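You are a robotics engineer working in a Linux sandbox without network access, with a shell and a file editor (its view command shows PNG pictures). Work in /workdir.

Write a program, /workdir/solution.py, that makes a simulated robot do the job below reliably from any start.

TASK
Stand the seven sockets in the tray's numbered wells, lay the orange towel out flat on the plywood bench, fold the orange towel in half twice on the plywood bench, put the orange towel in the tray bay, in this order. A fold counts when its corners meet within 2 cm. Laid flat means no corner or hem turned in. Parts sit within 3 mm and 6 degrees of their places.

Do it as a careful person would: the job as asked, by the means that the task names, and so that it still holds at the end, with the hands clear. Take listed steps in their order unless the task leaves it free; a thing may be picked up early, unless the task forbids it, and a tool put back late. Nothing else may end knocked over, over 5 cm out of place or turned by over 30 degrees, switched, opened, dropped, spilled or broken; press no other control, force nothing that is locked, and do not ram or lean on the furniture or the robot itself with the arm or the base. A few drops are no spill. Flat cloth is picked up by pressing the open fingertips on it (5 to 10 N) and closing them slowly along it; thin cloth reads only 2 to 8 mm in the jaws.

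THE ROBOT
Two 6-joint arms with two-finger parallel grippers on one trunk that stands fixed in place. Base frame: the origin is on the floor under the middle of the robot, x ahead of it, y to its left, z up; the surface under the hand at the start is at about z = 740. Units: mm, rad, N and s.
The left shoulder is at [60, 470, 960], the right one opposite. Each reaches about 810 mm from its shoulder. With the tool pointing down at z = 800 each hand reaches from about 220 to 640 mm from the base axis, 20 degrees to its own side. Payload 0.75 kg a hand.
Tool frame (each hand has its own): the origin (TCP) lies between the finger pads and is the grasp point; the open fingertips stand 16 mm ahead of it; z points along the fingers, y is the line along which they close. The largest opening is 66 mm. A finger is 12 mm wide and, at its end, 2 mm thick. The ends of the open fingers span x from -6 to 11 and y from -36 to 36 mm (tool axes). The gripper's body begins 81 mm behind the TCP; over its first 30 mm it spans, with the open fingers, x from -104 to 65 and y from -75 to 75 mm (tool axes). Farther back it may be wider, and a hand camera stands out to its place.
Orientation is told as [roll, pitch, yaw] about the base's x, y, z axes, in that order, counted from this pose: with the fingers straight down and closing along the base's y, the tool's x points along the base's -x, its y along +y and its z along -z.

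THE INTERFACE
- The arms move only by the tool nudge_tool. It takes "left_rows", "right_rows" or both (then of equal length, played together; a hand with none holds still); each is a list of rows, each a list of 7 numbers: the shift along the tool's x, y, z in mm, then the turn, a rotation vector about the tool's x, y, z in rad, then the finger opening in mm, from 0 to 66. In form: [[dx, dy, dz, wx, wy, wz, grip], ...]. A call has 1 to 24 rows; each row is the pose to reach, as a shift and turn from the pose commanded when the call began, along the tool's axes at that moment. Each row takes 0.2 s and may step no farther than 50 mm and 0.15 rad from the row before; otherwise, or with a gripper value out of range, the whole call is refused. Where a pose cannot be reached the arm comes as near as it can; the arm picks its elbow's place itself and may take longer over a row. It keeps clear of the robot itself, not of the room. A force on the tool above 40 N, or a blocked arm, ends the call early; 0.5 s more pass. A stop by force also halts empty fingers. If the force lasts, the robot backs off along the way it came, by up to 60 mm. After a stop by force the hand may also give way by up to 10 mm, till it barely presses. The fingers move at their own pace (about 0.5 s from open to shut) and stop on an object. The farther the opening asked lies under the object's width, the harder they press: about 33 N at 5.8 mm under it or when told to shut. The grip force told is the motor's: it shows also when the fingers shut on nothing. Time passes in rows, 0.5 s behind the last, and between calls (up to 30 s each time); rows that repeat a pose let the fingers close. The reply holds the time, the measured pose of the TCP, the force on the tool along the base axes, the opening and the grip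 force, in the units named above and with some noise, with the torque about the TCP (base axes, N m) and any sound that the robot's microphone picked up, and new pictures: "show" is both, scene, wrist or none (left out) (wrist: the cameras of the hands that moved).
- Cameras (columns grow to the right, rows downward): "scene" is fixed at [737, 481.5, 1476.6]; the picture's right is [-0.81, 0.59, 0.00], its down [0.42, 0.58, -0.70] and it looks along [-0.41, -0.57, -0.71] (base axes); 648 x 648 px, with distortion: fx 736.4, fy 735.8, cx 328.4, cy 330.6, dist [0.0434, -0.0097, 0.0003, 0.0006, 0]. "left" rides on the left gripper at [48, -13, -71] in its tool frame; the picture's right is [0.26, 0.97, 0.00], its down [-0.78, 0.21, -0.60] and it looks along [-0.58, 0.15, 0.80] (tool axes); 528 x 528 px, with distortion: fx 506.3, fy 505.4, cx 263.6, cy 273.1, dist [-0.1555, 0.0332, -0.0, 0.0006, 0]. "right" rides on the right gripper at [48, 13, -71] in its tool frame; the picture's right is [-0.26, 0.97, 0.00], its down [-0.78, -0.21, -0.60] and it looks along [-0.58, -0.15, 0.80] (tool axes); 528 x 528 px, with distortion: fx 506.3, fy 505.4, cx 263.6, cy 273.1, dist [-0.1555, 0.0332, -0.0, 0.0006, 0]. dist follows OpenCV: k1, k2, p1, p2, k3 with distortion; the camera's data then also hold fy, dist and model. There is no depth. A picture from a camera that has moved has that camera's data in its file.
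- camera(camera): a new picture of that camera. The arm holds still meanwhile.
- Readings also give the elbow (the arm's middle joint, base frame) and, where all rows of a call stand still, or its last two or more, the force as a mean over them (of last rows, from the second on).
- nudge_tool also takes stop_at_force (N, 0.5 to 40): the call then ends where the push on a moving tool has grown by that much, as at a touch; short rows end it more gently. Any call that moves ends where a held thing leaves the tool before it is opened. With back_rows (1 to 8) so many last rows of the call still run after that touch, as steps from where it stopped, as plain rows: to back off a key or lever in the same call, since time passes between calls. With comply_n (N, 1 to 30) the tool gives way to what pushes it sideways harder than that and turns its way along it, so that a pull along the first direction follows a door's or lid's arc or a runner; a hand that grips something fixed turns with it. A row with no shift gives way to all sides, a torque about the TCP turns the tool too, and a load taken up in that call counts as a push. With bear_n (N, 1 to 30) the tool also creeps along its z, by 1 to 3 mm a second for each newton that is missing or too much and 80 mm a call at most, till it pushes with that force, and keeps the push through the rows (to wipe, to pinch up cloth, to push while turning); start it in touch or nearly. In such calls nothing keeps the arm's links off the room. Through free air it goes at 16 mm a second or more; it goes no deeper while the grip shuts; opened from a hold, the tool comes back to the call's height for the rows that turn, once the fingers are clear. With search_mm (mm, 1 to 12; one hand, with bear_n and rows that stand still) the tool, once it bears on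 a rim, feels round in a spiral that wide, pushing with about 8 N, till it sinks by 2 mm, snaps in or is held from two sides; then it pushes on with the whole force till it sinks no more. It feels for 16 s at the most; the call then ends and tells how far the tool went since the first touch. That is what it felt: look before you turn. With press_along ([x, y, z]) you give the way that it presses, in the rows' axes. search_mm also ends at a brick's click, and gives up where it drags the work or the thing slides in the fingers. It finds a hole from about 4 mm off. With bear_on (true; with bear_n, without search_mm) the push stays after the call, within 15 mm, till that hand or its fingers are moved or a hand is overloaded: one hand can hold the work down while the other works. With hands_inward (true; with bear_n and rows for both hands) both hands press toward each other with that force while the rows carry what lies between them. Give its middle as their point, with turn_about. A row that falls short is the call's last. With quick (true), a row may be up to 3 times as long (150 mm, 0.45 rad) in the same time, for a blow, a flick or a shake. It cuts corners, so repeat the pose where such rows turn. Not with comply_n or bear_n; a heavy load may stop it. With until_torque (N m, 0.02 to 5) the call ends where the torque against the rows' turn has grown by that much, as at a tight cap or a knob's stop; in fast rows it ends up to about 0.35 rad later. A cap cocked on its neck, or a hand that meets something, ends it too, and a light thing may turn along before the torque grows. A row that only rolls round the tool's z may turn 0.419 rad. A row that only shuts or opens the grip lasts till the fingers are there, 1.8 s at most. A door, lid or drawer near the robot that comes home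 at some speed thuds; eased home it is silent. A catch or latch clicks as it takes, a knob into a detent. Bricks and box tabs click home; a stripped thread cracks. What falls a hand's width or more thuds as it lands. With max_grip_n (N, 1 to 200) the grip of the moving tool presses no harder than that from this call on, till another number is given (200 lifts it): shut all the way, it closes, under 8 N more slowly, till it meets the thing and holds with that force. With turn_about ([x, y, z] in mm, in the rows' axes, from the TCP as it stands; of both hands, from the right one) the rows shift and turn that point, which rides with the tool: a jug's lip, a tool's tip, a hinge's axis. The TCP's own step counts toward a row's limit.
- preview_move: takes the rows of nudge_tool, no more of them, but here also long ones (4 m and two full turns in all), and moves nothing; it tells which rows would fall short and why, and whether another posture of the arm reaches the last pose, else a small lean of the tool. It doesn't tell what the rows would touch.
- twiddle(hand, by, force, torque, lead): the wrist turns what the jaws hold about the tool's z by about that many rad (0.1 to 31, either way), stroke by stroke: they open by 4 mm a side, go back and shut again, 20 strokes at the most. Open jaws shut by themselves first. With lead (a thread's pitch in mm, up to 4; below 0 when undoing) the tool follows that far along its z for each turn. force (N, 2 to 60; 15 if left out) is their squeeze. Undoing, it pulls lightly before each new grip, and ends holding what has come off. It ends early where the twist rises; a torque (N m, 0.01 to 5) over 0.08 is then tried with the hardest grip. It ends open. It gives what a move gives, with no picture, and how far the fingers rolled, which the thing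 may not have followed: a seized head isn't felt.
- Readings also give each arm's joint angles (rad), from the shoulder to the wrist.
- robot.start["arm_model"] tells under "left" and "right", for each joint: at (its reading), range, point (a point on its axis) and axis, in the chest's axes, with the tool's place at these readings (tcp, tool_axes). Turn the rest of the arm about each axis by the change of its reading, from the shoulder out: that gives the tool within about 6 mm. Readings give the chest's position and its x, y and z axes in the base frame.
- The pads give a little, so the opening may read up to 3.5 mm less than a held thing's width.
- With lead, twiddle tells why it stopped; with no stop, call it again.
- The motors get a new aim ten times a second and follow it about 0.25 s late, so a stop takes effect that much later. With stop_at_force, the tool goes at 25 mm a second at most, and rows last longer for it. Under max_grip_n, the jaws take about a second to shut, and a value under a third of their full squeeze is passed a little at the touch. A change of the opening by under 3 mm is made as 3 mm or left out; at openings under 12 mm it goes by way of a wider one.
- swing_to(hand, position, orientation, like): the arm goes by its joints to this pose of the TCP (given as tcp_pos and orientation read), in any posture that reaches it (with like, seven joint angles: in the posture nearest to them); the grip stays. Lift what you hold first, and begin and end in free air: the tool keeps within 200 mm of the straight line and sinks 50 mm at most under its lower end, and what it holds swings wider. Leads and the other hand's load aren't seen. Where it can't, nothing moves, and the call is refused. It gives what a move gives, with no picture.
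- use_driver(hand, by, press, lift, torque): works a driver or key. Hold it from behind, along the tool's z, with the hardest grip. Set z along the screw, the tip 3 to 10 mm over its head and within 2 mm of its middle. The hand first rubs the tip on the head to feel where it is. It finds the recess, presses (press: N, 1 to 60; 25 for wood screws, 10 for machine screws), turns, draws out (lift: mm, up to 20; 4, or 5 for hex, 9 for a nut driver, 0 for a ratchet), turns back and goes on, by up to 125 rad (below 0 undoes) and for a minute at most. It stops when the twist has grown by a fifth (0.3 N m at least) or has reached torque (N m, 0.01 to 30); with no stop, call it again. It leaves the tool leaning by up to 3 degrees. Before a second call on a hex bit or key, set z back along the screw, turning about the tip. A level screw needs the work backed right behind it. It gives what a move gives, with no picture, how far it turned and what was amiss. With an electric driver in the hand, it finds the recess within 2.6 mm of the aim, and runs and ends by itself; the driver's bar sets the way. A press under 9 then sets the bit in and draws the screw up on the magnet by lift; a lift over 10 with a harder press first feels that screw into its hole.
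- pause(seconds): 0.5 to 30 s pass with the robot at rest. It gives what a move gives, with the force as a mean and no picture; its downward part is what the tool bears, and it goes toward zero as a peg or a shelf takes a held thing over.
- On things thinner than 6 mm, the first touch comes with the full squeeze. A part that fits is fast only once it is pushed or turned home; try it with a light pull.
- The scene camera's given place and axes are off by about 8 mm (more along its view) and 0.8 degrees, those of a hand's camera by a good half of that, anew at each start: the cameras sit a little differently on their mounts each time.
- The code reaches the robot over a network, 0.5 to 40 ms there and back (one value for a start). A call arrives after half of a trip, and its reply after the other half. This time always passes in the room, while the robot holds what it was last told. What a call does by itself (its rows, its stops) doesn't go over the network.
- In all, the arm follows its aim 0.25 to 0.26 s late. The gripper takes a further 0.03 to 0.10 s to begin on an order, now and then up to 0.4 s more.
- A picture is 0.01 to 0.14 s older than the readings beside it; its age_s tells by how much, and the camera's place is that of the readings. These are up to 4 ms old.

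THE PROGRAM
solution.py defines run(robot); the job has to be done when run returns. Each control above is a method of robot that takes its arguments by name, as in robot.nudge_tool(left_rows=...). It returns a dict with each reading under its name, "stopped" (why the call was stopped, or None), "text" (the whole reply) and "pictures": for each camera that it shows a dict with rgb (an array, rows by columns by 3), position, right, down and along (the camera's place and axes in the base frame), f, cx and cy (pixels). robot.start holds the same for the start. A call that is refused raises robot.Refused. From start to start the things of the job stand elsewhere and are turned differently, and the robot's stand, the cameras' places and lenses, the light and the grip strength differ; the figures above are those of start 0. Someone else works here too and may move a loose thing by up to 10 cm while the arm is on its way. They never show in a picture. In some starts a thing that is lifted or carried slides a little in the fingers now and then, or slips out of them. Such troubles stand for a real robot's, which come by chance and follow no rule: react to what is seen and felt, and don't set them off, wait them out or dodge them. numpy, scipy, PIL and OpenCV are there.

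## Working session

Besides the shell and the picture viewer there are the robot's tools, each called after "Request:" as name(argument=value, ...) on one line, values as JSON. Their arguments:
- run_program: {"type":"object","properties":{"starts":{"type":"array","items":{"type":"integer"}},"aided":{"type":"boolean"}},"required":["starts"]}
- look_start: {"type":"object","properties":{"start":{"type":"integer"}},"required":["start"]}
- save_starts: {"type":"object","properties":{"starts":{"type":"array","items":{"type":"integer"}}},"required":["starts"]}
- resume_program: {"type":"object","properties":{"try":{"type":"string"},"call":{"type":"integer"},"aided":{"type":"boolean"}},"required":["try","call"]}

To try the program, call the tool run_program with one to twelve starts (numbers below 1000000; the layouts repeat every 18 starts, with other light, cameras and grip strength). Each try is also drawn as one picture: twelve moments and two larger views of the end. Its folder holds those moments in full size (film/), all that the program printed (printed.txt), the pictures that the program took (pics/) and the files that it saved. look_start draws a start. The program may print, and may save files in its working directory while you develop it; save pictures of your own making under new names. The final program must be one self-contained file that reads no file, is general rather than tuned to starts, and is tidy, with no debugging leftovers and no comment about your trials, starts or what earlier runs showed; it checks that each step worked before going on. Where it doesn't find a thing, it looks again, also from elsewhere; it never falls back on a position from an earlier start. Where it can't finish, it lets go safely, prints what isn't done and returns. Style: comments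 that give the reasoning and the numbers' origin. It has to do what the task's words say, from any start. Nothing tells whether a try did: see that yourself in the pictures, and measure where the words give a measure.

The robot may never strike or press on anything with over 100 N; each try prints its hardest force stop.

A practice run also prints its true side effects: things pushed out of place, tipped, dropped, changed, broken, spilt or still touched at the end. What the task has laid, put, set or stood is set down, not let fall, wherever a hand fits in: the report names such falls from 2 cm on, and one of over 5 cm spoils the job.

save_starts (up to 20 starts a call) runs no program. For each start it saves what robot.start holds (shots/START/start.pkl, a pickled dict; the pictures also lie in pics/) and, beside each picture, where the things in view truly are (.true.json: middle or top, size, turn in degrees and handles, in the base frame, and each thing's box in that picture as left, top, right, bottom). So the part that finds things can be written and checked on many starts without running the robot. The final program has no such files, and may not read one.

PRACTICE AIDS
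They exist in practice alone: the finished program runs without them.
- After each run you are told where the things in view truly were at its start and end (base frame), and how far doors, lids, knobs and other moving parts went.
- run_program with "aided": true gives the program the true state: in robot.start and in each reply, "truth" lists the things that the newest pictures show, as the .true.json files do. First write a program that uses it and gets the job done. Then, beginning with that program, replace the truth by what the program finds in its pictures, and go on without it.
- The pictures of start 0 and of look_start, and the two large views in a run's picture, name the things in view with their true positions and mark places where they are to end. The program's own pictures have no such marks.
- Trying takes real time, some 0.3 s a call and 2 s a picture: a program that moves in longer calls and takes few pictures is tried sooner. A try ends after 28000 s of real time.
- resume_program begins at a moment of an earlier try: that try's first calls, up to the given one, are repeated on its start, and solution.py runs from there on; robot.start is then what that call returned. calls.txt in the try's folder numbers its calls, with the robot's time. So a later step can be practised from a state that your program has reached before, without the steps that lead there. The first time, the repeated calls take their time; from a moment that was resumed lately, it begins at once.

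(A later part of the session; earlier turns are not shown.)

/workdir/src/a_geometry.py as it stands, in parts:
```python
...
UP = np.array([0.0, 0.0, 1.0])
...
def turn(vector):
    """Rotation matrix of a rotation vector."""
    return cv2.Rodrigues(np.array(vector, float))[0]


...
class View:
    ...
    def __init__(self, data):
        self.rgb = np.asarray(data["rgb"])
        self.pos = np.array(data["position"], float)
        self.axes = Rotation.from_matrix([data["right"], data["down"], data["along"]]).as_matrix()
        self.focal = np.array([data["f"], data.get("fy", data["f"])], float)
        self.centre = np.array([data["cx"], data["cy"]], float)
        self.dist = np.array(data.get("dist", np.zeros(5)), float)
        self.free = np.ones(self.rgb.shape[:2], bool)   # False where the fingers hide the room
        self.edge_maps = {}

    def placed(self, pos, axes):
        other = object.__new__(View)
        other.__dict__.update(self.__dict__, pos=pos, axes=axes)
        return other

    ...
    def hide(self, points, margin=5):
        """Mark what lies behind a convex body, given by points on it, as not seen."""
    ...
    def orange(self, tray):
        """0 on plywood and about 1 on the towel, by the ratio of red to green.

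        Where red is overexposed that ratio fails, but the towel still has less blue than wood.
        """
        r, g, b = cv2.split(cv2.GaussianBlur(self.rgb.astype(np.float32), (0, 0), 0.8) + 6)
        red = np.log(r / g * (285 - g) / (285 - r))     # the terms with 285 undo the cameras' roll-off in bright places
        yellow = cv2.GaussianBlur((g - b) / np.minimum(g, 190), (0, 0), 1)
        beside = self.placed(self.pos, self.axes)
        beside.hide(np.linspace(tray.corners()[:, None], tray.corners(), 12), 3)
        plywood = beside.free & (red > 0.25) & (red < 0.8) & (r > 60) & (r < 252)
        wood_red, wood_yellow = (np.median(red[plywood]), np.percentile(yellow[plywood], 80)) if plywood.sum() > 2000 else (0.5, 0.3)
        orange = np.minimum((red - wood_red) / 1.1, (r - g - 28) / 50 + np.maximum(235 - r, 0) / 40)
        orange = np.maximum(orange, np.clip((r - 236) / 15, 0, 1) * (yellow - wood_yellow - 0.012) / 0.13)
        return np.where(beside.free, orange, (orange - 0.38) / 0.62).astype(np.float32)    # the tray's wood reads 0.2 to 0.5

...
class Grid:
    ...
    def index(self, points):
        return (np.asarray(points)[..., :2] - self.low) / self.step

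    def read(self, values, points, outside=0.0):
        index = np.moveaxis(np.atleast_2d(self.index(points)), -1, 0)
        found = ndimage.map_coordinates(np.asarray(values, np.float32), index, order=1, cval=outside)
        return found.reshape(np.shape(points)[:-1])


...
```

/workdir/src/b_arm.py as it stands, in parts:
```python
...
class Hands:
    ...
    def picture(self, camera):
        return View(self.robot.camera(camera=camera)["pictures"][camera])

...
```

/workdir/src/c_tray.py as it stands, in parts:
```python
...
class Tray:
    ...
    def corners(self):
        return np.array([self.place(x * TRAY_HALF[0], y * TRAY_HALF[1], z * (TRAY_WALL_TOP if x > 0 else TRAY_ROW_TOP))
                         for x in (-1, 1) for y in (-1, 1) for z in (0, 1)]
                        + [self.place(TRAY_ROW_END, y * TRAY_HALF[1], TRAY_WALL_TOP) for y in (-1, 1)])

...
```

```bash
cd /workdir; python3 - <<'E'
import re
s=open('src/a_geometry.py').read()
old=s[s.index("        beside = self.placed(self.pos, self.axes)\n        beside.hide(np.linspace(tray.corners()"):s.index("        orange = np.minimum((red - wood_red)")]
new='''        beside, floor = self.placed(self.pos, self.axes), np.mgrid[-700:-EDGE:20, -1000:700:40, :1].reshape(3, -1).T
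        beside.hide(np.linspace(tray.corners()[:, None], tray.corners(), 12), 3)
        beside.hide(tray.pos + floor @ turn(tray.yaw * UP).T, 0)
        # Each camera has its own colour cast, so the plywood's colour is followed from picture to picture.
        plywood = beside.free & (red > max(self.wood[0] - 0.3, 0.2)) & (red < self.wood[0] + 0.3) & (r > 60) & (r < 252)
        if plywood.sum() > 2000:
            self.wood[:] = min(np.median(red[plywood]), 0.85), np.percentile(yellow[plywood], 80)
        wood_red, wood_yellow = self.wood
'''
s=s.replace(old,new)
s=s.replace("        self.edge_maps = {}\n\n    def placed","        self.edge_maps = {}\n        self.wood = wood        # how this camera sees plywood: see orange\n\n    def placed")
open('src/a_geometry.py','w').write(s)
E
sed -n 1,84p src/a_geometry.py; sed -n 1,60p src/c_tray.py; grep -n "View(" src/*.py dev/harness.py dev/tw.py
```

```text
from contextlib import suppress
from itertools import product

import cv2
import numpy as np
from scipy import ndimage
from scipy.spatial.transform import Rotation

# ======================================================================================
# Geometry and pictures
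# ======================================================================================

BENCH = 740.0                       # height of the bench top; calibration takes up any offset
TIP = 16.0                          # the fingertips stand this far ahead of the TCP
OPEN = 66.0                         # largest opening of the fingers
UP = np.array([0.0, 0.0, 1.0])
FINGERS_DOWN = np.diag([-1.0, 1.0, -1.0])   # tool axes (columns) at roll = pitch = yaw = 0


class Stuck(Exception):
    """A step cannot be finished; the text says why."""


def norm(v):
    return float(np.linalg.norm(v))


def unit(v):
    return np.asarray(v, float) / max(norm(v), 1e-9)


def turn(vector):
    """Rotation matrix of a rotation vector."""
    return cv2.Rodrigues(np.array(vector, float))[0]


def turn_vector(matrix):
    return Rotation.from_matrix(matrix).as_rotvec()


def heading(angle):
    """Level unit vector at this angle from the base's x."""
    return np.array([np.cos(angle), np.sin(angle), 0.0])


def bearing(v):
    return float(np.arctan2(v[1], v[0]))


def wrap(angle, period=2 * np.pi):
    return (angle + period / 2) % period - period / 2


def at(xy, z):
    return np.array([xy[0], xy[1], z], float)


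def tool_axes(yaw, lean=0.0, towards=None):
    """Fingers down and turned by yaw, then leant so that they point towards a bearing.

    Leaning towards the yaw itself (the default) keeps the closing line level.
    """
    towards = yaw if towards is None else towards
    return turn(lean * heading(towards - np.pi / 2)) @ turn(yaw * UP) @ FINGERS_DOWN


def lean_and_yaw(axes):
    """The inverse of tool_axes: the lean as a rotation vector, and the yaw."""
    swing = np.cross(-UP, axes[:, 2])
    lean = unit(swing) * np.arctan2(norm(swing), -axes[2, 2])
    return lean, bearing((turn(-lean) @ axes @ FINGERS_DOWN)[:, 0])


def peaks(scores, apart, least=-np.inf):
    """Indices of a map's local maxima, the highest first."""
    found = np.argwhere((scores == ndimage.maximum_filter(scores, 2 * apart + 1)) & (scores > least))
    return sorted(map(tuple, found), key=lambda index: -scores[index])


class View:
    """A picture with its camera's place (pos), axes (rows: right, down, along) and lens."""

    def __init__(self, data):
        self.rgb = np.asarray(data["rgb"])
# ======================================================================================
# The tray, and calibration on it
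# ======================================================================================

# The tray, measured in pictures. Its frame lies on the bench under its middle, with x from
# the row of wells to the bay and y towards the smallest well.
SIZES = (11, 13, 15, 17, 19, 22, 24)
TRAY_HALF = np.array([135.0, 145.0])
TRAY_WALL_TOP, TRAY_ROW_TOP, TRAY_FLOOR, TRAY_WALL = 40.0, 22.2, 8.0, 8.0
TRAY_ROW_END, WELL_X, LABEL_X = -77.0, -99.0, -126.0
BAY_X, BAY_HALF = 25.0, np.array([101.5, 137.0])
WELL_Y = dict(zip(SIZES, (120.7, 89.55, 55.5, 18.5, -21.5, -64.65, -111.25)))
WELL_RADIUS = dict(zip(SIZES, (8.8, 10.1, 11.6, 13.1, 14.6, 16.3, 18.0)))


class Tray:
    """Where the tray stands."""

    def __init__(self, x, y, yaw):
        self.pos, self.yaw, self.axes = np.array([x, y, BENCH]), yaw, turn(yaw * UP)

    def place(self, *local):
        return self.pos + self.axes @ np.array(local, float)

    def local(self, points):
        return (np.asarray(points) - self.pos) @ self.axes

    def well(self, size):
        return self.place(WELL_X, WELL_Y[size], TRAY_ROW_TOP)

    def distance(self, points):
        """How far points lie outside the tray, seen from above (below 0: inside)."""
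        over = np.abs((np.asarray(points)[..., :2] - self.pos[:2]) @ self.axes[:2, :2]) - TRAY_HALF
        return np.linalg.norm(np.maximum(over, 0), axis=-1) + np.minimum(over.max(-1), 0)

    def ground(self, point):
        """The height at which a thing rests: on the bench, in the bay or a well, or on the row."""
        if self.distance(point) > 0:
            return BENCH
        sunk = self.local(point)[0] > TRAY_ROW_END or any(norm((self.well(size) - point)[:2]) < 5 for size in SIZES)
        return BENCH + (TRAY_FLOOR if sunk else TRAY_ROW_TOP)

    def corners(self):
        return np.array([self.place(x * TRAY_HALF[0], y * TRAY_HALF[1], z * (TRAY_WALL_TOP if x > 0 else TRAY_ROW_TOP))
                         for x in (-1, 1) for y in (-1, 1) for z in (0, 1)]
                        + [self.place(TRAY_ROW_END, y * TRAY_HALF[1], TRAY_WALL_TOP) for y in (-1, 1)])

    def rims(self, sizes, count=24):
        outline = Outline()
        for size in sizes:
            outline.circle(self.well(size), WELL_RADIUS[size], count)
        return outline

    def silhouette(self, eye):
        """The tray's edges against the bench: a side's foot if the side shows, else its top."""
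        (x, y), eye, outline = TRAY_HALF, self.local(eye), Outline()
        sides = [((-x, -y), (-x, y), (1, 0), TRAY_ROW_TOP, 30), ((x, -y), (x, y), (-1, 0), TRAY_WALL_TOP, 30)]
        for s in (-1, 1):
            sides += [((-x, s * y), (TRAY_ROW_END - 10, s * y), (0, -s), TRAY_ROW_TOP, 6),
                      ((TRAY_ROW_END, s * y), (x, s * y), (0, -s), TRAY_WALL_TOP, 22)]
src/b_arm.py:41:        view = View(start["pictures"][name])
src/b_arm.py:241:        return View(self.robot.camera(camera=camera)["pictures"][camera])
```

```bash
cd /workdir; for s in 175 173 164 163 162; do echo "== $s"; grep -n "ATTEMPT packet" -A28 runs/063_start$s/log.txt | grep "pinch \|pressed\|st pinched\|st over\|st laid\|STATE bay\|stopped" | cut -c1-200 | head -16; done
```

```text
== 175
522-[376 601s] pressed [ 335.1 -114.7  747.9] outer z 0.69 [-3.8  5.7 16.2]
523-[377 603s]    mv l tip [ 335.7 -119.1  750.2] goal-p [ -0.6 -18.9  -9.3] rot [-16.3   0.2   0.5] F [-2.   3.1  0.8] gap 35.00 stopped in row 10 (left hand): the force on the tool passed its limit 
525-[378 608s] pinch left tip [ 343.2 -140.2  748. ] lean 0.29 force [-3.2  5.7 11.4] GAP 11.30
526-[379 608s] TOWEL st pinched [[56, 54, 40], [57, 49, 16], [61, 60, 9], [65, 58, 5]] open 0.24 top 787.00 tips [[88, 71, 8], [75, 325, 271]] [11.3, 66.0]
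531-[384 620s] TOWEL st over [[212, -224, 78], [209, -229, 57], [212, -220, 41], [214, -219, 36]] open 0.23 top 818.00 tips [[236, -208, 41], [75, 325, 271]] [8.4, 66.0]
534-[387 624s] TOWEL st laid [[210, -247, 23], [219, -261, 14], [217, -250, 11], [220, -230, 11]] open 0.26 top 787.00 tips [[236, -229, 110], [75, 325, 270]] [49.9, 66.0]
541-[389 628s] STATE bay 0.27 8.40
901-[623 1134s] pressed [ 325.6 -125.5  748.6] outer z 1.04 [-5.2 12.8 14.8]
903-[624 1138s] pinch left tip [ 330.1 -157.4  746.6] lean 0.35 force [-2.4  6.1 10. ] GAP 13.00
904-[625 1138s] TOWEL st pinched [[46, 76, 3], [46, 66, 11], [42, 63, 19], [46, 63, 47]] open 0.24 top 788.00 tips [[75, 88, 7], [75, 326, 269]] [13.0, 66.0]
909-[630 1151s] TOWEL st over [[218, -227, 33], [211, -229, 48], [214, -237, 64], [223, -234, 88]] open 0.24 top 828.00 tips [[237, -209, 40], [74, 326, 269]] [10.1, 66.0]
912-[633 1155s] TOWEL st laid [[209, -249, 11], [216, -259, 13], [216, -264, 18], [215, -257, 27]] open 0.26 top 783.00 tips [[238, -227, 109], [74, 326, 269]] [50.4, 66.0]
919-[635 1160s] STATE bay 0.27 10.10
== 173
624-[446 763s] pressed [380.6 -64.8 747.6] outer z 0.45 [-5.6  9.3 11.8]
625-[447 766s]    mv l tip [383.4 -70.8 748.2] goal-p [ -2.4 -17.2  -7.5] rot [-16.3  -0.3  -0.4] F [-1.3  1.3  1.2] gap 36.00 stopped in row 10 (left hand): the force on the tool passed its limit at 
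627-[448 770s] pinch left tip [390.4 -89.9 749.7] lean 0.23 force [-1.1  3.3 10.6] GAP 9.60
628-[449 770s] TOWEL st pinched [[63, 46, 38], [56, 52, 16], [62, 60, 15], [68, 52, 9]] open 0.24 top 785.00 tips [[86, 69, 10], [26, 376, 267]] [9.6, 66.0]
638-[454 779s] STATE bay 0.27 None
== 164
761-[542 1010s] pressed [369.  -24.4 747.9] outer z 0.47 [-5.3  8.4 16.8]
763-[543 1014s] pinch left tip [378.9 -52.3 750.1] lean 0.23 force [-0.9  3.2 10. ] GAP 12.20
764-[544 1014s] TOWEL st pinched [[50, 66, 49], [50, 58, 36], [54, 56, 13], [49, 62, 3]] open 0.23 top 794.00 tips [[80, 80, 10], [37, 426, 269]] [12.2, 65.7]
769-[549 1027s] TOWEL st over [[208, -225, 81], [207, -231, 71], [211, -231, 49], [215, -230, 29]] open 0.24 top 821.00 tips [[236, -209, 41], [36, 426, 269]] [10.3, 65.7]
772-[552 1031s] TOWEL st laid [[200, -251, 29], [205, -261, 23], [207, -262, 15], [198, -250, 11]] open 0.26 top 786.00 tips [[236, -228, 109], [36, 426, 269]] [49.8, 65.7]
779-[554 1035s] STATE bay 0.27 10.30
1145-[794 1535s] pressed [373.7 -21.  747.4] outer z 0.36 [-5.6  8.2 15.1]
1146-[795 1538s]    mv l tip [375.5 -27.2 747.2] goal-p [ -1.9 -17.   -6.5] rot [-15.3  -0.8  -0.2] F [-0.5  0.7  1.9] gap 38.80 stopped in row 10 (left hand): the force on the tool passed its limit a
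1148-[796 1542s] pinch left tip [384.5 -47.3 747.8] lean 0.23 force [-2.2  5.2 11. ] GAP 11.80
1149-[797 1542s] TOWEL st pinched [[61, 53, 38], [63, 59, 43], [57, 58, 4], [59, 55, 14]] open 0.24 top 787.00 tips [[86, 75, 8], [35, 427, 271]] [11.8, 65.4]
1154-[802 1555s] TOWEL st over [[217, -232, 77], [214, -222, 79], [208, -226, 37], [210, -226, 51]] open 0.23 top 819.00 tips [[236, -209, 40], [36, 427, 271]] [9.9, 65.4]
1157-[805 1558s] TOWEL st laid [[218, -262, 21], [210, -246, 31], [205, -254, 11], [210, -263, 13]] open 0.25 top 791.00 tips [[238, -229, 109], [36, 427, 271]] [49.8, 65.4]
1164-[807 1563s] STATE bay 0.26 9.90
== 163
555-[402 652s] pressed [316.5  23.8 747.9] outer z 0.73 [-3.9  5.1 15.3]
557-[403 656s] pinch left tip [322.7  -4.3 747.5] lean 0.23 force [-1.2  3.1 12.4] GAP 12.90
558-[404 656s] TOWEL st pinched [[39, 69, 39], [42, 54, 22], [38, 57, 15], [43, 65, 3]] open 0.24 top 789.00 tips [[69, 84, 8], [83, 478, 270]] [12.9, 66.0]
563-[409 669s] TOWEL st over [[211, -219, 77], [214, -234, 61], [208, -229, 51], [217, -218, 32]] open 0.24 top 817.00 tips [[237, -207, 39], [83, 478, 270]] [11.2, 66.0]
566-[412 672s] TOWEL st laid [[210, -250, 30], [209, -261, 25], [205, -262, 15], [204, -255, 11]] open 0.26 top 780.00 tips [[237, -227, 107], [83, 478, 270]] [50.2, 66.0]
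574-[416 680s] STATE bay 0.26 11.20
== 162
551-[400 645s] pressed [350.1 -55.4 745.8] outer z -1.08 [-5.6 11.4 13. ]
553-[401 650s] pinch left tip [353.4 -88.  746. ] lean 0.23 force [-1.7  4.7 10.6] GAP 13.00
554-[402 650s] TOWEL st pinched [[73, 59, 45], [66, 36, 44], [74, 40, 16], [80, 43, 3]] open 0.24 top 785.00 tips [[99, 65, 6], [77, 373, 269]] [13.0, 65.6]
559-[407 662s] TOWEL st over [[210, -217, 75], [206, -236, 80], [208, -228, 40], [214, -230, 26]] open 0.24 top 820.00 tips [[237, -209, 39], [77, 373, 269]] [10.2, 65.6]
562-[410 666s] TOWEL st laid [[203, -241, 33], [206, -259, 23], [210, -257, 17], [209, -256, 11]] open 0.25 top 788.00 tips [[237, -227, 106], [76, 373, 269]] [49.6, 65.6]
569-[412 670s] STATE bay 0.27 10.20
965-[678 1242s] pressed [339.3 -67.8 745.8] outer z -1.22 [-6.1  9.7 12. ]
966-[679 1244s]    mv l tip [341.  -73.  748.2] goal-p [ -2.  -17.2  -9.4] rot [-19.    0.7  -0.1] F [-2.2  3.5  2.4] gap 47.60 stopped in row 8 (left hand): the force on the tool passed its limit at 
968-[680 1248s] pinch left tip [349.  -97.  746.1] lean 0.23 force [-1.2  3.7 11.2] GAP 12.70
969-[681 1248s] TOWEL st pinched [[69, 47, 21], [69, 56, 51], [72, 59, 3], [75, 57, 10]] open 0.24 top 791.00 tips [[95, 74, 6], [77, 371, 269]] [12.7, 66.0]
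974-[686 1261s] TOWEL st over [[209, -232, 59], [211, -224, 85], [213, -222, 32], [217, -226, 45]] open 0.23 top 825.00 tips [[237, -208, 41], [77, 371, 269]] [10.6, 66.0]
977-[689 1264s] TOWEL st laid [[215, -260, 20], [207, -252, 31], [217, -258, 11], [222, -261, 15]] open 0.25 top 784.00 tips [[238, -228, 107], [78, 371, 269]] [50.3, 66.0]
983-[691 1269s] STATE bay 0.28 10.60
```

```bash
cd /workdir; for d in runs/05[0-9]_* runs/06[0-2]_*; do echo "== $d"; grep -h "pressed\|passed its limit\|pinch l\|pinch r\|st over" $d/log.txt | cut -c1-175 | head -6; done; cat dev/t20.py; cat dev/queue.json; sed -n 630,680p runs/063_start173/log.txt | grep -v "mv \|pic " | cut -c1-200 | head -30
```

```text
== runs/050_start146
== runs/051_start146
[407 716s] pressed [377.3 -14.6 748.9] outer z 0.79 [-7.3 11.5 13.2]
[408 720s] pinch left tip [384.4 -42.8 748.8] lean 0.30 force [-1.8  3.7 10.2] GAP 11.10
[417 732s] TOWEL st over [[213, -215, 62], [209, -227, 50], [214, -218, 34], [213, -226, 25]] open 0.24 top 802.00 tips [[236, -209, 29], [32, 427, 269]] [9.2, 65.5]
== runs/052_start146
[403 711s] pressed [373.9  -2.4 748.9] outer z 0.99 [-5.8  9.1 12.5]
[404 716s] pinch left tip [381.3 -26.6 749.7] lean 0.30 force [-2.3  3.6 12.5] GAP 10.30
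[413 728s] TOWEL st over [[216, -206, 47], [214, -216, 52], [213, -218, 28], [174, -54, 65]] open 0.30 top 805.00 tips [[236, -209, 27], [32, 426, 267]] [7.3, 65.5]
== runs/053_start146
[403 711s] pressed [376.5  -7.3 749.9] outer z 0.77 [-4.4  7.7 13.8]
[404 714s]    mv l tip [379.6 -21.9 748. ] goal-p [-2.8 -9.2 -6.6] rot [-12.2  -0.5  -0.2] F [-1.   1.   4.1] gap 22.10 stopped in row 13 (left hand): the force on the tool pa
[405 720s] pinch left tip [385.8 -33.8 747.2] lean 0.29 force [-2.4  3.4 10.3] GAP 13.40
[414 732s] TOWEL st over [[209, -212, 57], [207, -221, 62], [218, -221, 44], [209, -223, 30]] open 0.24 top 802.00 tips [[237, -206, 28], [33, 426, 267]] [9.0, 65.5]
== runs/054_start146
[403 711s] pressed [366.5 -11.9 748.7] outer z 0.76 [-6.3  9.8 12.9]
[404 716s] pinch left tip [371.8 -37.1 747.2] lean 0.30 force [-3.7  5.  10.8] GAP 13.70
[413 728s] TOWEL st over [[206, -211, 58], [208, -224, 48], [215, -214, 40], [209, -223, 28]] open 0.24 top 798.00 tips [[228, -208, 27], [32, 427, 268]] [9.4, 65.5]
== runs/055_start146
[403 711s] pressed [384.4 -19.3 748.9] outer z 0.79 [-6.4  9.7 13.2]
[404 716s] pinch left tip [392.2 -45.7 748.1] lean 0.30 force [-3.   4.3 11.3] GAP 13.00
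[413 728s] TOWEL st over [[223, -217, 70], [219, -231, 55], [218, -224, 38], [226, -230, 21]] open 0.23 top 810.00 tips [[245, -206, 28], [32, 427, 268]] [9.2, 65.5]
== runs/056_start146
[403 712s] pressed [373.6  -7.1 747.6] outer z 0.65 [-6.4  9.2 12.8]
[404 714s]    mv l tip [376.  -11.4 749.2] goal-p [ -1.8 -18.7  -8.3] rot [-16.9  -0.5   0.2] F [-2.1  2.2  1.3] gap 42.80 stopped in row 9 (left hand): the force on the tool 
[405 718s] pinch left tip [382.1 -34.3 747.7] lean 0.23 force [-3.1  5.1 10.4] GAP 13.90
[411 730s] TOWEL st over [[213, -210, 59], [212, -228, 45], [219, -227, 28], [215, -225, 22]] open 0.24 top 799.00 tips [[237, -207, 26], [33, 426, 267]] [12.6, 65.5]
== runs/057_start146
[403 711s] pressed [375.2 -17.  747.9] outer z 0.74 [-5.6  9.3 12. ]
[404 716s] pinch left tip [380.2 -47.6 748.3] lean 0.23 force [-1.8  4.3 11.3] GAP 12.80
[410 728s] TOWEL st over [[213, -212, 60], [214, -227, 48], [213, -217, 29], [218, -219, 21]] open 0.23 top 803.00 tips [[238, -203, 25], [32, 426, 267]] [10.3, 65.5]
== runs/058_start146
[403 711s] pressed [375.3 -17.  747.6] outer z 0.62 [-5.8  8.7 15.2]
[404 716s] pinch left tip [380.4 -48.1 747.4] lean 0.23 force [-3.2  4.9 11.7] GAP 14.50
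[410 728s] TOWEL st over [[212, -217, 72], [215, -231, 62], [215, -221, 43], [213, -221, 27]] open 0.23 top 815.00 tips [[237, -207, 36], [32, 427, 267]] [11.3, 65.5]
== runs/059_start146
[403 711s] pressed [373.6  -4.1 747.6] outer z 0.68 [-5.7  8.2 13.3]
[404 716s] pinch left tip [379.8 -31.7 749.1] lean 0.26 force [-3.4  5.  11.9] GAP 9.20
[418 739s] pressed [381.2  -4.3 748. ] outer z 0.66 [-7.   7.8 14.3]
[419 744s] pinch left tip [388.  -28.8 748.5] lean 0.26 force [-1.7  4.9 11.6] GAP 10.10
[433 772s] pressed [387.3  -2.  747.7] outer z 0.50 [-7.7  9.2 12.9]
[434 774s]    mv l tip [389.7  -5.4 749. ] goal-p [ -3.2 -15.6  -8.2] rot [-16.    0.8  -0.1] F [-1.9  2.   1.2] gap 41.20 stopped in row 9 (left hand): the force on the tool 
== runs/060_start146
[403 711s] pressed [374.4 -16.6 747.7] outer z 0.77 [-5.7  9.  12.7]
[404 716s] pinch left tip [380.9 -46.5 748.9] lean 0.23 force [-0.9  4.1 10.6] GAP 12.00
[410 728s] TOWEL st over [[210, -200, 64], [213, -218, 58], [214, -216, 40], [215, -219, 30]] open 0.21 top 810.00 tips [[237, -206, 31], [32, 427, 267]] [9.9, 65.5]
== runs/061_start146
[403 711s] pressed [376.9 -24.2 749.9] outer z 2.71 [-3.3  5.6 11.9]
[404 716s] pinch left tip [380.8 -48.9 747. ] lean 0.23 force [-1.2  4.9 10.5] GAP 17.60
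[410 729s] TOWEL st over [[209, -222, 83], [211, -229, 44], [214, -220, 43], [209, -225, 32]] open 0.24 top 823.00 tips [[238, -207, 40], [32, 426, 267]] [11.8, 65.5]
== runs/062_start146
[403 711s] pressed [374.9 -13.  747.7] outer z 0.75 [-6.2 10.  13.5]
[404 716s] pinch left tip [380.1 -42.2 747.6] lean 0.23 force [-2.4  5.3 11.4] GAP 13.00
[410 728s] TOWEL st over [[216, -222, 71], [223, -235, 79], [218, -222, 50], [214, -220, 33]] open 0.24 top 819.00 tips [[239, -208, 40], [32, 427, 268]] [10.5, 65.5]
REC = []; IDX = {}
P = dict(overs=(0.6, 0.45), insets=(35, 25), opens=(62.0, 54.0), drop=14.0, sroll=-0.4, sz=17)
def fspots(c, Q): q = c.tray.local(np.array(Q)); return np.c_[q[:, 0] + 250, -TRAY_HALF[1] - q[:, 1], q[:, 2]]
I = lambda a: str(np.round(np.array(a, float)).astype(int).tolist()).replace(' ', '')
def rec(c, note, **kw):
    T = fspots(c, tell(c, note)); arm = min(c.arms, key=lambda a: a.grip)
    if not IDX: IDX['o'] = np.argsort(T[:, 2])
    if note == 'bay seen': print('top', I(kw['top'] if kw['top'] is not None else 0), 'outer', I(kw['outer']))
    print(note, I(T[IDX['o']]), 'tip', I(fspots(c, [arm.tip])[0]), 'g', arm.gap, f'S={np.linalg.norm(T[:, None, :2] - T[:, :2], axis=2).max():.0f}', {k: round(float(v), 2) for k, v in kw.items() if v is not None and np.ndim(v) == 0} or '')
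def experiment(robot):
    Q = next_params(); P.update(Q)
    c = restore(robot, Job, base=Q['base'], call=Q['call']); c.loose = []; c.mirages = []; c.steps = []; c.shirt = None; c.random = np.random.default_rng(0); c.hems = np.zeros(2); c.drops = dict.fromkeys(c.arms, 2.0)
    print(Q)
    cache = f"/workdir/dev/shape_{Q['base']}_{Q['call']}.pkl"
    if os.path.exists(cache):
        d, low, shp, blue = pickle.load(open(cache, 'rb')); shape = object.__new__(Shape); shape.__dict__.update(d); g = object.__new__(Grid); g.__dict__.update(low); c.shirt = g, blue
    else:
        shape = c.scan(c.spot(120, 240)); shape.views = ()
        pickle.dump((shape.__dict__, c.shirt[0].__dict__, 0, c.shirt[1]), open(cache, 'wb'))
    rec(c, 'start')
    print('RESULT', c.put_away(shape))
[{"base": "049_start151", "call": 559, "sz": 32, "sroll": -0.55}][454 779s] SCAN area 0.27 open 0.26 top 781.00 [[360.0, -47.0, 761.0], [351.0, -36.0, 749.0], [355.0, -45.0, 746.0], [355.0, -54.0, 743.0]] [18.6 10.3  9.5 19.9]
[454 779s]       tip [499.  -46.6] 0.72 [ 89.3   1.7 100.   44. ] c0 139
[454 779s]       tip [ 345.3 -263.3] 0.72 [ 87.6   2.5 100.  100. ] c3 210
[454 779s]       tip [ 495.1 -264.1] 0.68 [ 91.5   2.7 100.  100. ] c3 253
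[454 779s]       tip [349.7 -34.5] 0.65 [ 87.5   2.8  58.  100. ] c1 1
[454 779s] STATE bay 0.27 None
[454 779s] fits 217.00 145.00 [11.8  4.8  0.6  4.8] 3.32 1.09
[459 789s] touch miss [ 0.8 -2.9  9.1]
[460 790s] pressed [386.1 -64.6 748.3] outer z 0.50 [-6.1  8.3 14.3]
[462 797s] pinch left tip [392.9 -87.  748.6] lean 0.23 force [-2.6  3.8 12.3] GAP 10.80
[463 797s] TOWEL st pinched [[64, 41, 36], [59, 46, 10], [61, 54, 12], [67, 50, 4]] open 0.24 top 784.00 tips [[89, 67, 9], [27, 376, 265]] [10.8, 66.0]
[468 809s] TOWEL st over [[215, -230, 72], [207, -228, 48], [211, -219, 36], [223, -238, 11]] open 0.24 top 812.00 tips [[237, -208, 38], [27, 375, 265]] [8.8, 66.0]
[471 813s] TOWEL st laid [[221, -251, 25], [218, -263, 14], [223, -254, 11], [223, -238, 11]] open 0.25 top 785.00 tips [[238, -229, 109], [27, 375, 265]] [50.0, 66.0]
[475 820s] SCAN area 0.26 open 0.25 top 785.00 [[523.0, 231.0, 765.0], [520.0, 243.0, 754.0], [525.0, 234.0, 751.0], [525.0, 218.0, 751.0]] [16.6 10.7 16.  19.2]
[475 820s]       tip [631.4  -2. ] 0.89 [ 93.7   0.7 100.   75. ] c3 245
[475 820s]       tip [520.5 243.6] 0.62 [83.   2.4 44.  75. ] c1 1
[475 820s]       tip [653.4 201.9] 0.61 [ 91.4   1.1  26.  100. ] c3 129
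[475 820s]       tip [483.1  15.7] 0.38 [ 87.6   2.9  20.  100. ] c3 207
[475 820s] STATE bay 0.26 8.80
[475 820s] fits 217.00 145.00 [ 13.9   4.4 -11.9  -5.7] 5.84 1.02
[477 823s]    stack [(0.8, 1, 0), (0.69, 5, -2), (0.68, 2, -10), (0.64, -2, -10)] 0.64
[478 823s] TOWEL bay seen [[221, -251, 25], [218, -263, 14], [223, -254, 11], [223, -238, 11]] open 0.25 top 785.00 tips [[242, -242, 153], [27, 375, 265]] [66.0, 66.0]
[478 823s] ATTEMPT bay 11.88
[478 823s] DONE
[480 825s] review 49 [ 0.6 -4.1  0. ]
[480 825s] check 11 0.68 [ 0.5  1.3 -1. ] 5.81
[480 825s] check 13 0.77 [ 0.3  1.1 -0.2] 4.41
[480 825s] check 15 0.79 [-0.1  0.7  0. ] 1.21
[480 825s] check 17 0.82 [-0.3  0.9  1.2] 1.58
[480 825s] check 19 0.80 [0.1 0.9 0.9] 3.44
```

```bash
cd /workdir; sed -n 1,242p src/b_arm.py; cat src/d_cell.py
```

```text
# ======================================================================================
# The arms
# ======================================================================================

# Tool axes (columns) in the frame of the last link, whose x runs along the fingers.
LINK_TO_TOOL = np.array([[0.0, 0, 1], [0, 1, 0], [-1, 0, 0]])
X_AXIS, Y_AXIS = np.eye(3)[:2]
ROW_MM, ROW_RAD, ROWS = 46.0, 0.135, 24     # a little under nudge_tool's limits

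# What lies between the readings and the truth, with the spread to be expected of each.
# Shoulder and elbow are nearly true; the degrees that the tool is off come from the wrist.
JOINTS, TOOL_SHIFT, BASE_SHIFT, CAMERA_TURN = slice(0, 6), slice(6, 9), slice(9, 12), slice(12, 15)
ERROR_SPREAD = np.r_[[0.01] * 3, [0.04] * 3, [5.0] * 3, 3.0, 3.0, 6.0, [0.007] * 3]


def finger_points(opening):
    """Points on the two fingers, which taper to their tips (tool axes; measured in pictures)."""
    return np.array([[(x * (5.4 + 0.19 * s), side * (opening / 2 + y * (2.5 + 0.45 * s)), TIP - s)
                      for s in range(0, 71, 5) for x in (-1, 0, 1) for y in (0, 0.5, 1)] for side in (-1, 1)])


class Arm:
    """One arm's kinematics, calibration and last command.

    Poses are (position, axes) of the TCP. A read pose is one as the motors tell it; all
    other poses are true ones, in the frame that the calibration shares between the cameras.
    """

    def __init__(self, name, start):
        self.name = name
        self.side = 1 if name == "left" else -1
        model = start["arm_model"][name]
        shoulder, elbow, wrist = (np.array(model["point"][j]) for j in (1, 3, 5))
        self.shoulder = np.array(start["chest position"]) + shoulder @ np.array(start["chest axes"])
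        self.upper, self.fore, self.hand = norm(elbow - shoulder), norm(wrist - elbow), norm(model["tcp"] - wrist)
        self.errors = np.zeros(len(ERROR_SPREAD))
        self.note(start)
        self.command = self.read
        self.grip = OPEN
        # The camera's given mount, and its place as the fingertips in its pictures tell it.
        view = View(start["pictures"][name])
        self.mount_pos = self.read[1].T @ (view.pos - self.read[0])
        self.mount_axes = view.axes @ self.read[1]
        self.camera_pos = self.mount_pos.copy()

    def note(self, reply):
        def field(key):
            return reply[f"{self.name}_{key}"]
        axes = Rotation.from_euler("xyz", field("orientation")).as_matrix() @ FINGERS_DOWN
        self.read = (np.array(field("tcp_pos"), float), axes)
        self.gap = float(field("finger_gap"))
        self.force = np.array(field("ft_force"), float)

    def angles(self, pos, axes):
        """Swing, rise of upper arm and forearm, and the wrist's roll, bend and spin."""
        wrist = pos - self.hand * axes[:, 2] - self.shoulder
        span = min(norm(wrist), self.upper + self.fore - 0.01)
        rise = np.arctan2(wrist[2], norm(wrist[:2]))

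        def corner(near, far):
            return np.arccos(np.clip((near ** 2 + span ** 2 - far ** 2) / (2 * near * span), -1, 1))
        swing, fore = bearing(wrist), rise - corner(self.fore, self.upper)
        m = (turn(swing * UP) @ turn(-fore * Y_AXIS)).T @ axes @ LINK_TO_TOOL.T
        return np.array([swing, rise + corner(self.upper, self.fore), fore, np.arctan2(m[1, 0], -m[2, 0]),
                         np.arccos(np.clip(m[0, 0], -1, 1)), np.arctan2(m[0, 1], m[0, 2])])

    def forward(self, angles):
        swing, upper, fore, roll, bend, spin = angles
        out = self.upper * np.cos(upper) + self.fore * np.cos(fore)
        wrist = out * heading(swing) + (self.upper * np.sin(upper) + self.fore * np.sin(fore)) * UP
        axes = (turn(swing * UP) @ turn(-fore * Y_AXIS) @ turn(roll * X_AXIS) @ turn(bend * Y_AXIS)
                @ turn(spin * X_AXIS) @ LINK_TO_TOOL)
        return self.shoulder + wrist + self.hand * axes[:, 2], axes

    def true_pose(self, read, errors=None):
        errors = self.errors if errors is None else errors
        pos, axes = self.forward(self.angles(*read) + errors[JOINTS])
        return pos + axes @ errors[TOOL_SHIFT] + errors[BASE_SHIFT], axes

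    def read_pose(self, pos, axes):
        pos = pos - axes @ self.errors[TOOL_SHIFT] - self.errors[BASE_SHIFT]
        return self.forward(self.angles(pos, axes) - self.errors[JOINTS])

    @property
    def pose(self):
        """Where the tool is."""
        return self.true_pose(self.read)

    @property
    def goal(self):
        """Where the tool is told to be; the soft joints stop some millimetres off it."""
        return self.true_pose(self.command)

    @property
    def tip(self):
        pos, axes = self.pose
        return pos + TIP * axes[:, 2]

    def calibrated(self, view, errors=None):
        """A picture of this hand's camera, with the camera at its true place."""
        errors = self.errors if errors is None else errors
        axes = view.axes.T @ self.mount_axes
        pos, axes = self.true_pose((view.pos - axes @ self.mount_pos, axes), errors)
        return view.placed(pos + axes @ self.camera_pos, self.mount_axes @ turn(errors[CAMERA_TURN]) @ axes.T)

    def hide_fingers(self, view, opening):
        on_hand = view.placed(self.camera_pos, self.mount_axes)
        for finger in finger_points(opening):
            on_hand.hide(finger, 6)
        view.free = on_hand.free
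        return view

    def outward(self, point):
        """Bearing of a point as seen from the shoulder."""
        return bearing(at(point, 0) - self.shoulder)

    def reaches(self, pos, axes, slack=20.0):
        """True if the pose leaves the elbow some slack and the wrist clear of its limits.

        The upper arm stays 0.154 rad over the level at least. The wrist bends by 2.2 rad and
        spins by 3.05 rad at most; nearly straight, its two rolls would swing wildly.
        """
        span = norm(pos - axes @ (self.errors[TOOL_SHIFT] + self.hand * UP) - self.errors[BASE_SHIFT] - self.shoulder)
        if not 200 < span < self.upper + self.fore - slack:
            return False
        _, upper, _, roll, bend, spin = self.angles(pos, axes)
        return upper > 0.16 + 0.0015 * slack and abs(roll) < 1.3 and 0.25 < bend < 2.05 and abs(spin) < 2.85

    def holding_pose(self, tip, yaw, towards=None, least=0.0, most=1.4, slack=20.0):
        """The most upright pose that brings the fingertips to a point, or None."""
        for lean in np.arange(least, most + 1e-6, 0.02):
            axes = tool_axes(yaw, lean, towards)
            if self.reaches(tip - TIP * axes[:, 2], axes, slack):
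                return tip - TIP * axes[:, 2], axes
        return None

    def glide(self, start, end, step=ROW_MM, count=None):
        """Poses along a straight line; the spin keeps within the wrist's range on the way."""
        (lean_a, yaw_a), (lean_b, yaw_b) = lean_and_yaw(start[1]), lean_and_yaw(end[1])
        out_a, out_b = self.outward(start[0]), self.outward(end[0])
        yaw_a, yaw_b = out_a + wrap(yaw_a - out_a), out_b + wrap(yaw_b - out_b)
        sweep = np.hypot(norm(lean_b - lean_a), 1.15 * (yaw_b - yaw_a))
        count = count or max(1, int(np.ceil(max(norm(end[0] - start[0]) / step, sweep / (0.9 * ROW_RAD)))))
        return [(start[0] + k * (end[0] - start[0]),
                 turn(lean_a + k * (lean_b - lean_a)) @ turn((yaw_a + k * (yaw_b - yaw_a)) * UP) @ FINGERS_DOWN)
                for k in np.arange(1, count + 1) / count]


class Hands:
    """Moves the two arms to true poses and takes calibrated pictures."""

    def __init__(self, robot):
        self.robot = robot
        self.left, self.right = Arm("left", robot.start), Arm("right", robot.start)
        self.arms = (self.left, self.right)
        self.scene_place = None     # the scene camera's true place and axes, once known

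    def other(self, arm):
        return self.right if arm is self.left else self.left

    def note(self, reply):
        for arm in self.arms:
            arm.note(reply)
        return reply

    def play(self, paths, grips=None, **options):
        """Run the arms through lists of poses, together. Returns why it stopped, or None.

        grips gives an arm's new opening, as one number or as one for each pose.
        """
        count = max(len(path) for path in paths.values())
        plans = {}
        for arm, path in paths.items():
            grip = np.broadcast_to((grips or {}).get(arm, arm.grip), len(path))
            plan = [(arm.read_pose(*pose), float(np.clip(g, 0, OPEN))) for pose, g in zip(path, grip)]
            plans[arm] = plan + plan[-1:] * (count - len(plan))
        plans = self.within_limits(plans, 3 if options.get("quick") else 1)
        for first in range(0, len(next(iter(plans.values()))), ROWS):
            rows = {}
            for arm, plan in plans.items():
                pos, axes = arm.command
                rows[arm.name + "_rows"] = [
                    [*map(float, axes.T @ (p - pos)), *map(float, turn_vector(axes.T @ a)), grip]
                    for (p, a), grip in plan[first:first + ROWS]]
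                arm.command, arm.grip = plan[first:first + ROWS][-1]
            reply = self.note(self.robot.nudge_tool(**rows, **options))
            dbg_move(self, plans, reply, options)  #DBG
            stopped = reply["stopped"] or ("out of reach" in reply["text"] and "out of reach")
            if stopped or "bear_n" in options:
                for arm in plans:       # the robot has shifted the command to where the tool is
                    arm.command = arm.read
            if stopped:
                return stopped
        return None

    @staticmethod
    def within_limits(plans, pace):
        """Cut rows that are too long into equal parts, alike for both arms."""
        last = {arm: arm.command for arm in plans}
        out = {arm: [] for arm in plans}
        for rows in zip(*plans.values()):
            steps = {arm: (pose[0] - last[arm][0], turn_vector(pose[1] @ last[arm][1].T))
                     for arm, (pose, _) in zip(plans, rows)}
            parts = 1 + int(max(max(norm(shift) / 49.5, norm(spin) / 0.148) for shift, spin in steps.values()) / pace)
            for arm, (pose, grip) in zip(plans, rows):
                shift, spin = steps[arm]
                out[arm] += [((last[arm][0] + k * shift, turn(k * spin) @ last[arm][1]), grip)
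                             for k in np.arange(1, parts + 1) / parts]
                last[arm] = pose
        return out

    def move(self, arm, *poses, grip=None, step=ROW_MM, **options):
        """Move one arm in straight lines through the poses, and let it come to rest."""
        path = [arm.goal]
        for pose in poses:
            path += arm.glide(path[-1], pose, step)
        return self.play({arm: path[1:] + path[-1:]}, None if grip is None else {arm: grip}, **options)

    def creep(self, arm, pose, way, stops, **options):
        """Come to a pose along a direction, halting at these distances before it.

        Friction leaves the joints behind their command by much the same amount as long as they
        keep their direction, so each step adds the lag that the last one left.
        """
        for distance in stops:
            (pos, axes), (goal_pos, goal_axes) = arm.pose, arm.goal
            self.move(arm, (pose[0] - distance * way + goal_pos - pos, goal_axes @ axes.T @ pose[1]), step=20, **options)
        return arm.pose[0] - pose[0]

    def shift(self, arm, offset, **options):
        pos, axes = arm.goal
        return self.move(arm, (pos + offset, axes), **options)

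    def set_grip(self, arm, grip, rows=1, **options):
        return self.play({arm: [arm.goal] * rows}, {arm: grip}, **options)

    def wait(self, seconds):
        self.note(self.robot.pause(seconds=seconds))

    def picture(self, camera):
        return View(self.robot.camera(camera=camera)["pictures"][camera])

# The robot's own stand reaches over the bench's near edge up to here (seen in pictures).
STAND_FRONT, STAND_TOP = 185.0, 835.0
# From where to where along the tool's x the gripper's body reaches, and its rail, which alone is 150 mm wide.
BODY, RAIL = (-104.0, 65.0), (-30.0, 30.0)


class Cell(Hands):
    """The calibrated robot at its bench."""

    def __init__(self, robot):
        super().__init__(robot)
        self.tray = None

    def park(self, *arms):
        """Swing hands up and out to their own side, clear of the work and the cameras."""
        paths = {}
        for arm in arms:
            pos, axes = arm.goal
            rest = (at(arm.shoulder + [270, -70 * arm.side, 0], BENCH + 290), tool_axes(-0.3 * arm.side, 0.25))
            if norm(pos - rest[0]) > 30:
                high = (at(pos, max(pos[2], BENCH + 150)), axes)
                paths[arm] = (arm.glide(arm.goal, high) if pos[2] < BENCH + 145 else []) + arm.glide(high, rest)
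        if paths:
            self.play(paths, {arm: OPEN for arm in paths})

    def viewpoint(self, arm, target, distance, axes):
        """The pose with these axes from which the camera sees the target clear of the fingers."""
        sight = unit(axes @ arm.mount_axes.T @ [0, -0.12, 1])
        pos = target - distance * sight - axes @ arm.camera_pos
        # 110 mm over the bench clears all that stands on it, a heap of cloth included.
        clear = pos[2] > BENCH + 110 + TIP and pos[0] > 210
        return (pos, axes) if clear and arm.reaches(pos, axes) else None

    def overhead(self, arm, target, distance, sight=-UP):
        """The reachable pose that sees the target most nearly along a line of sight, or None."""
        out, best = arm.outward(target), (np.inf, None)
        now = wrap(lean_and_yaw(arm.goal[1])[1] - out)
        for spin in np.arange(-2.7, 2.71, 0.3):
            leans = [(0, 0)] + [(a, b) for a in (0.2, 0.4, 0.55, 0.7) for b in np.arange(12) * np.pi / 6]
            for lean, towards in leans:
                axes = tool_axes(out + spin, lean, out + towards)
                steep = unit(axes @ arm.mount_axes.T @ [0, -0.12, 1]) @ sight
                cost = np.arccos(min(steep, 1.0)) + 0.06 * abs(spin - now)
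                if cost < best[0]:
                    pose = self.viewpoint(arm, target, distance, axes)
                    best = (cost, pose) if pose else best
        return best[1]

    def travel(self, arm, pose, **options):
        """Go to a pose by a way that passes over all that stands on the bench."""
        (pos, axes), high = arm.goal, BENCH + 115
        corners = [(at(pos, high), axes)] * bool(pos[2] < high) + [(at(pose[0], high), pose[1])] * bool(pose[0][2] < high)
        return self.move(arm, *corners, pose, pose, **options)

    def look_down(self, target, distance, sight=-UP):
        """Bring the nearer hand's camera over a point. Returns that arm, or None."""
        for arm in sorted(self.arms, key=lambda arm: norm(arm.shoulder - target)):
            pose = self.overhead(arm, target, distance, sight)
            if pose:
                self.park(self.other(arm))
                self.travel(arm, pose, grip=OPEN)
                return arm
        return None

    def clearance(self, pose, opening, sockets, cloth=(), body=BODY):
        """How far the hand in this pose keeps from bench, tray, robot's stand, sockets and cloth."""
        hull = [(x, y, z) for x in np.linspace(*body, 3) for y in (-75, -38, 0, 38, 75) for z in (-81, -111)] + [(75, 0, -55)]
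        points = pose[0] + np.vstack([*finger_points(opening), hull]) @ pose[1].T
        local = self.tray.local(points)
        # Heights are held better than places, so they count threefold.
        wall = (local[:, 0] > 110) | ((np.abs(local[:, 1]) > TRAY_HALF[1] - TRAY_WALL - 4) & (local[:, 0] > TRAY_ROW_END - 4))
        top = np.where(wall, TRAY_WALL_TOP, np.where(local[:, 0] < TRAY_ROW_END + 4, TRAY_ROW_TOP - 3, TRAY_FLOOR))
        gaps = [np.maximum(self.tray.distance(points), 3 * (local[:, 2] - top)), 3 * local[:, 2],
                np.maximum(points[:, 0] - STAND_FRONT, points[:, 2] - STAND_TOP)]
        gaps += [socket.distance(points) for socket in sockets]
        gaps += [(np.abs((socket.body() - pose[0]) @ pose[1] - [np.mean(body), 0, -140]) - [np.ptp(body) / 2, 75, 59]).max(1) for socket in sockets]
        if len(cloth):      # cloth gives way, so it only has to stay out from between the fingers and under the body
            cloth = (np.array(cloth) - pose[0]) @ pose[1]
            gaps.append(4 + 0.4 * np.maximum(np.maximum(np.abs(cloth[:, 0]) - 8, np.abs(cloth[:, 1]) - opening / 2), 0))
            gaps.append(4 + 0.4 * np.maximum((np.abs(cloth - [-20, 0, -110]) - [100, 85, 45]).max(1), 0))
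        return min(gap.min() for gap in gaps)

    def find_tray(self):
        """The tray (None if it does not show) and the scene picture that it was sought in."""
        view = self.picture("scene")
        score, tray, _ = match_row(view, np.array([420.0, 100, 0]), 350, np.radians(np.arange(-30, 31, 2.0)))[0]
        dbg("tray", score, tray.pos, tray.yaw)  #DBG
        return tray if score > 0.15 else None, view

    def tour(self, arm, tray, opening):
        """Pictures of the tray from postures in which each wrist joint shows its offset."""
        views = []
        for spin, lean, towards in ((0, 0, 0), (0.7, 0.45, -2.0), (1.4, 0.3, 0), (2.4, 0.55, 0), (0.3, 0.3, 0.5),
                                    (-0.7, 0.45, 2.0), (-1.4, 0.35, -0.5), (-2.3, 0.55, 0.2), (0, 0.3, np.pi)):
            poses = (self.viewpoint(arm, target, distance, tool_axes(out + spin * arm.side, lean, out + towards * arm.side))
                     for along in (0, 50, 100) for distance in (270, 330, 400)
                     for target in [tray.place(-70, along * arm.side, 20)] for out in [arm.outward(target)])
            pose = next((pose for pose in poses if pose), None)
            if pose:
                self.travel(arm, pose, grip=opening)
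                views.append(self.picture(arm.name))
        self.park(arm)
        return views

    def measure_arms(self):
        """Look at the tray from several postures of each arm and solve for the arms' errors.

        True if the pictures agree; they do not, for one, if the tray was moved in between.
        """
        tray, scene = self.find_tray()
        pictures = []
        for arm in self.arms if tray else ():
            arm.errors = 0 * arm.errors
            for opening in (OPEN, 40.0):    # wide open, a finger may lie outside the picture
                views = self.tour(arm, tray, opening)
                if len(views) > 1 and fit_fingertips(arm, views, opening):
                    pictures += [(arm, arm.hide_fingers(view, opening)) for view in views]
                    break
        fits = [snap_to_tray(arm.calibrated(view), tray) for arm, view in pictures]
        for _ in range(3):
            sightings = [(arm, view, *fit[:2]) for (arm, view), fit in zip(pictures, fits) if fit[2] > 80]
            if {sighting[0] for sighting in sightings} != set(self.arms):
                return False
            tray, misses = solve_calibration(self.arms, tray, sightings)
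            fits = [fit_to_tray(arm.calibrated(view), tray, (6, 4, 3, 2), [0.01] * 3 + [3.0] * 3) for arm, view in pictures]
        self.tray = tray
        dbg("calibrated", self.tray.pos, self.tray.yaw, misses, [s[0].name[0] for s in sightings], len(pictures))  #DBG
        for arm in self.arms: dbg(arm.name, np.degrees(arm.errors[:6]), arm.errors[6:12], np.degrees(arm.errors[12:]))  #DBG
        _, seen, _ = match_row(scene, self.tray.well(17), 60, self.tray.yaw + np.radians(np.arange(-3, 3.1, 0.5)))[0]  #DBG
        scene = scene.moved(np.r_[0, 0, self.tray.yaw - seen.yaw, self.tray.well(17) - seen.well(17)], seen.well(17))  #DBG
        scene, _, agree = fit_to_tray(scene, self.tray, (5, 3, 2), [0.01] * 3 + [8.0] * 3)  #DBG
        self.scene_place = (scene.pos, scene.axes)  #DBG
        return (misses < 6).sum() > 0.8 * len(pictures)

    def calibrate(self):
        for attempt in range(3):
            self.park(*self.arms)
            for arm in self.arms if attempt else ():    # in case it was the arms that hid the tray
                self.shift(arm, [-40 * attempt, 50 * attempt * arm.side, 0])
            if self.measure_arms():
                return
        raise Stuck("the cameras do not show the tray well enough to go by")
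```

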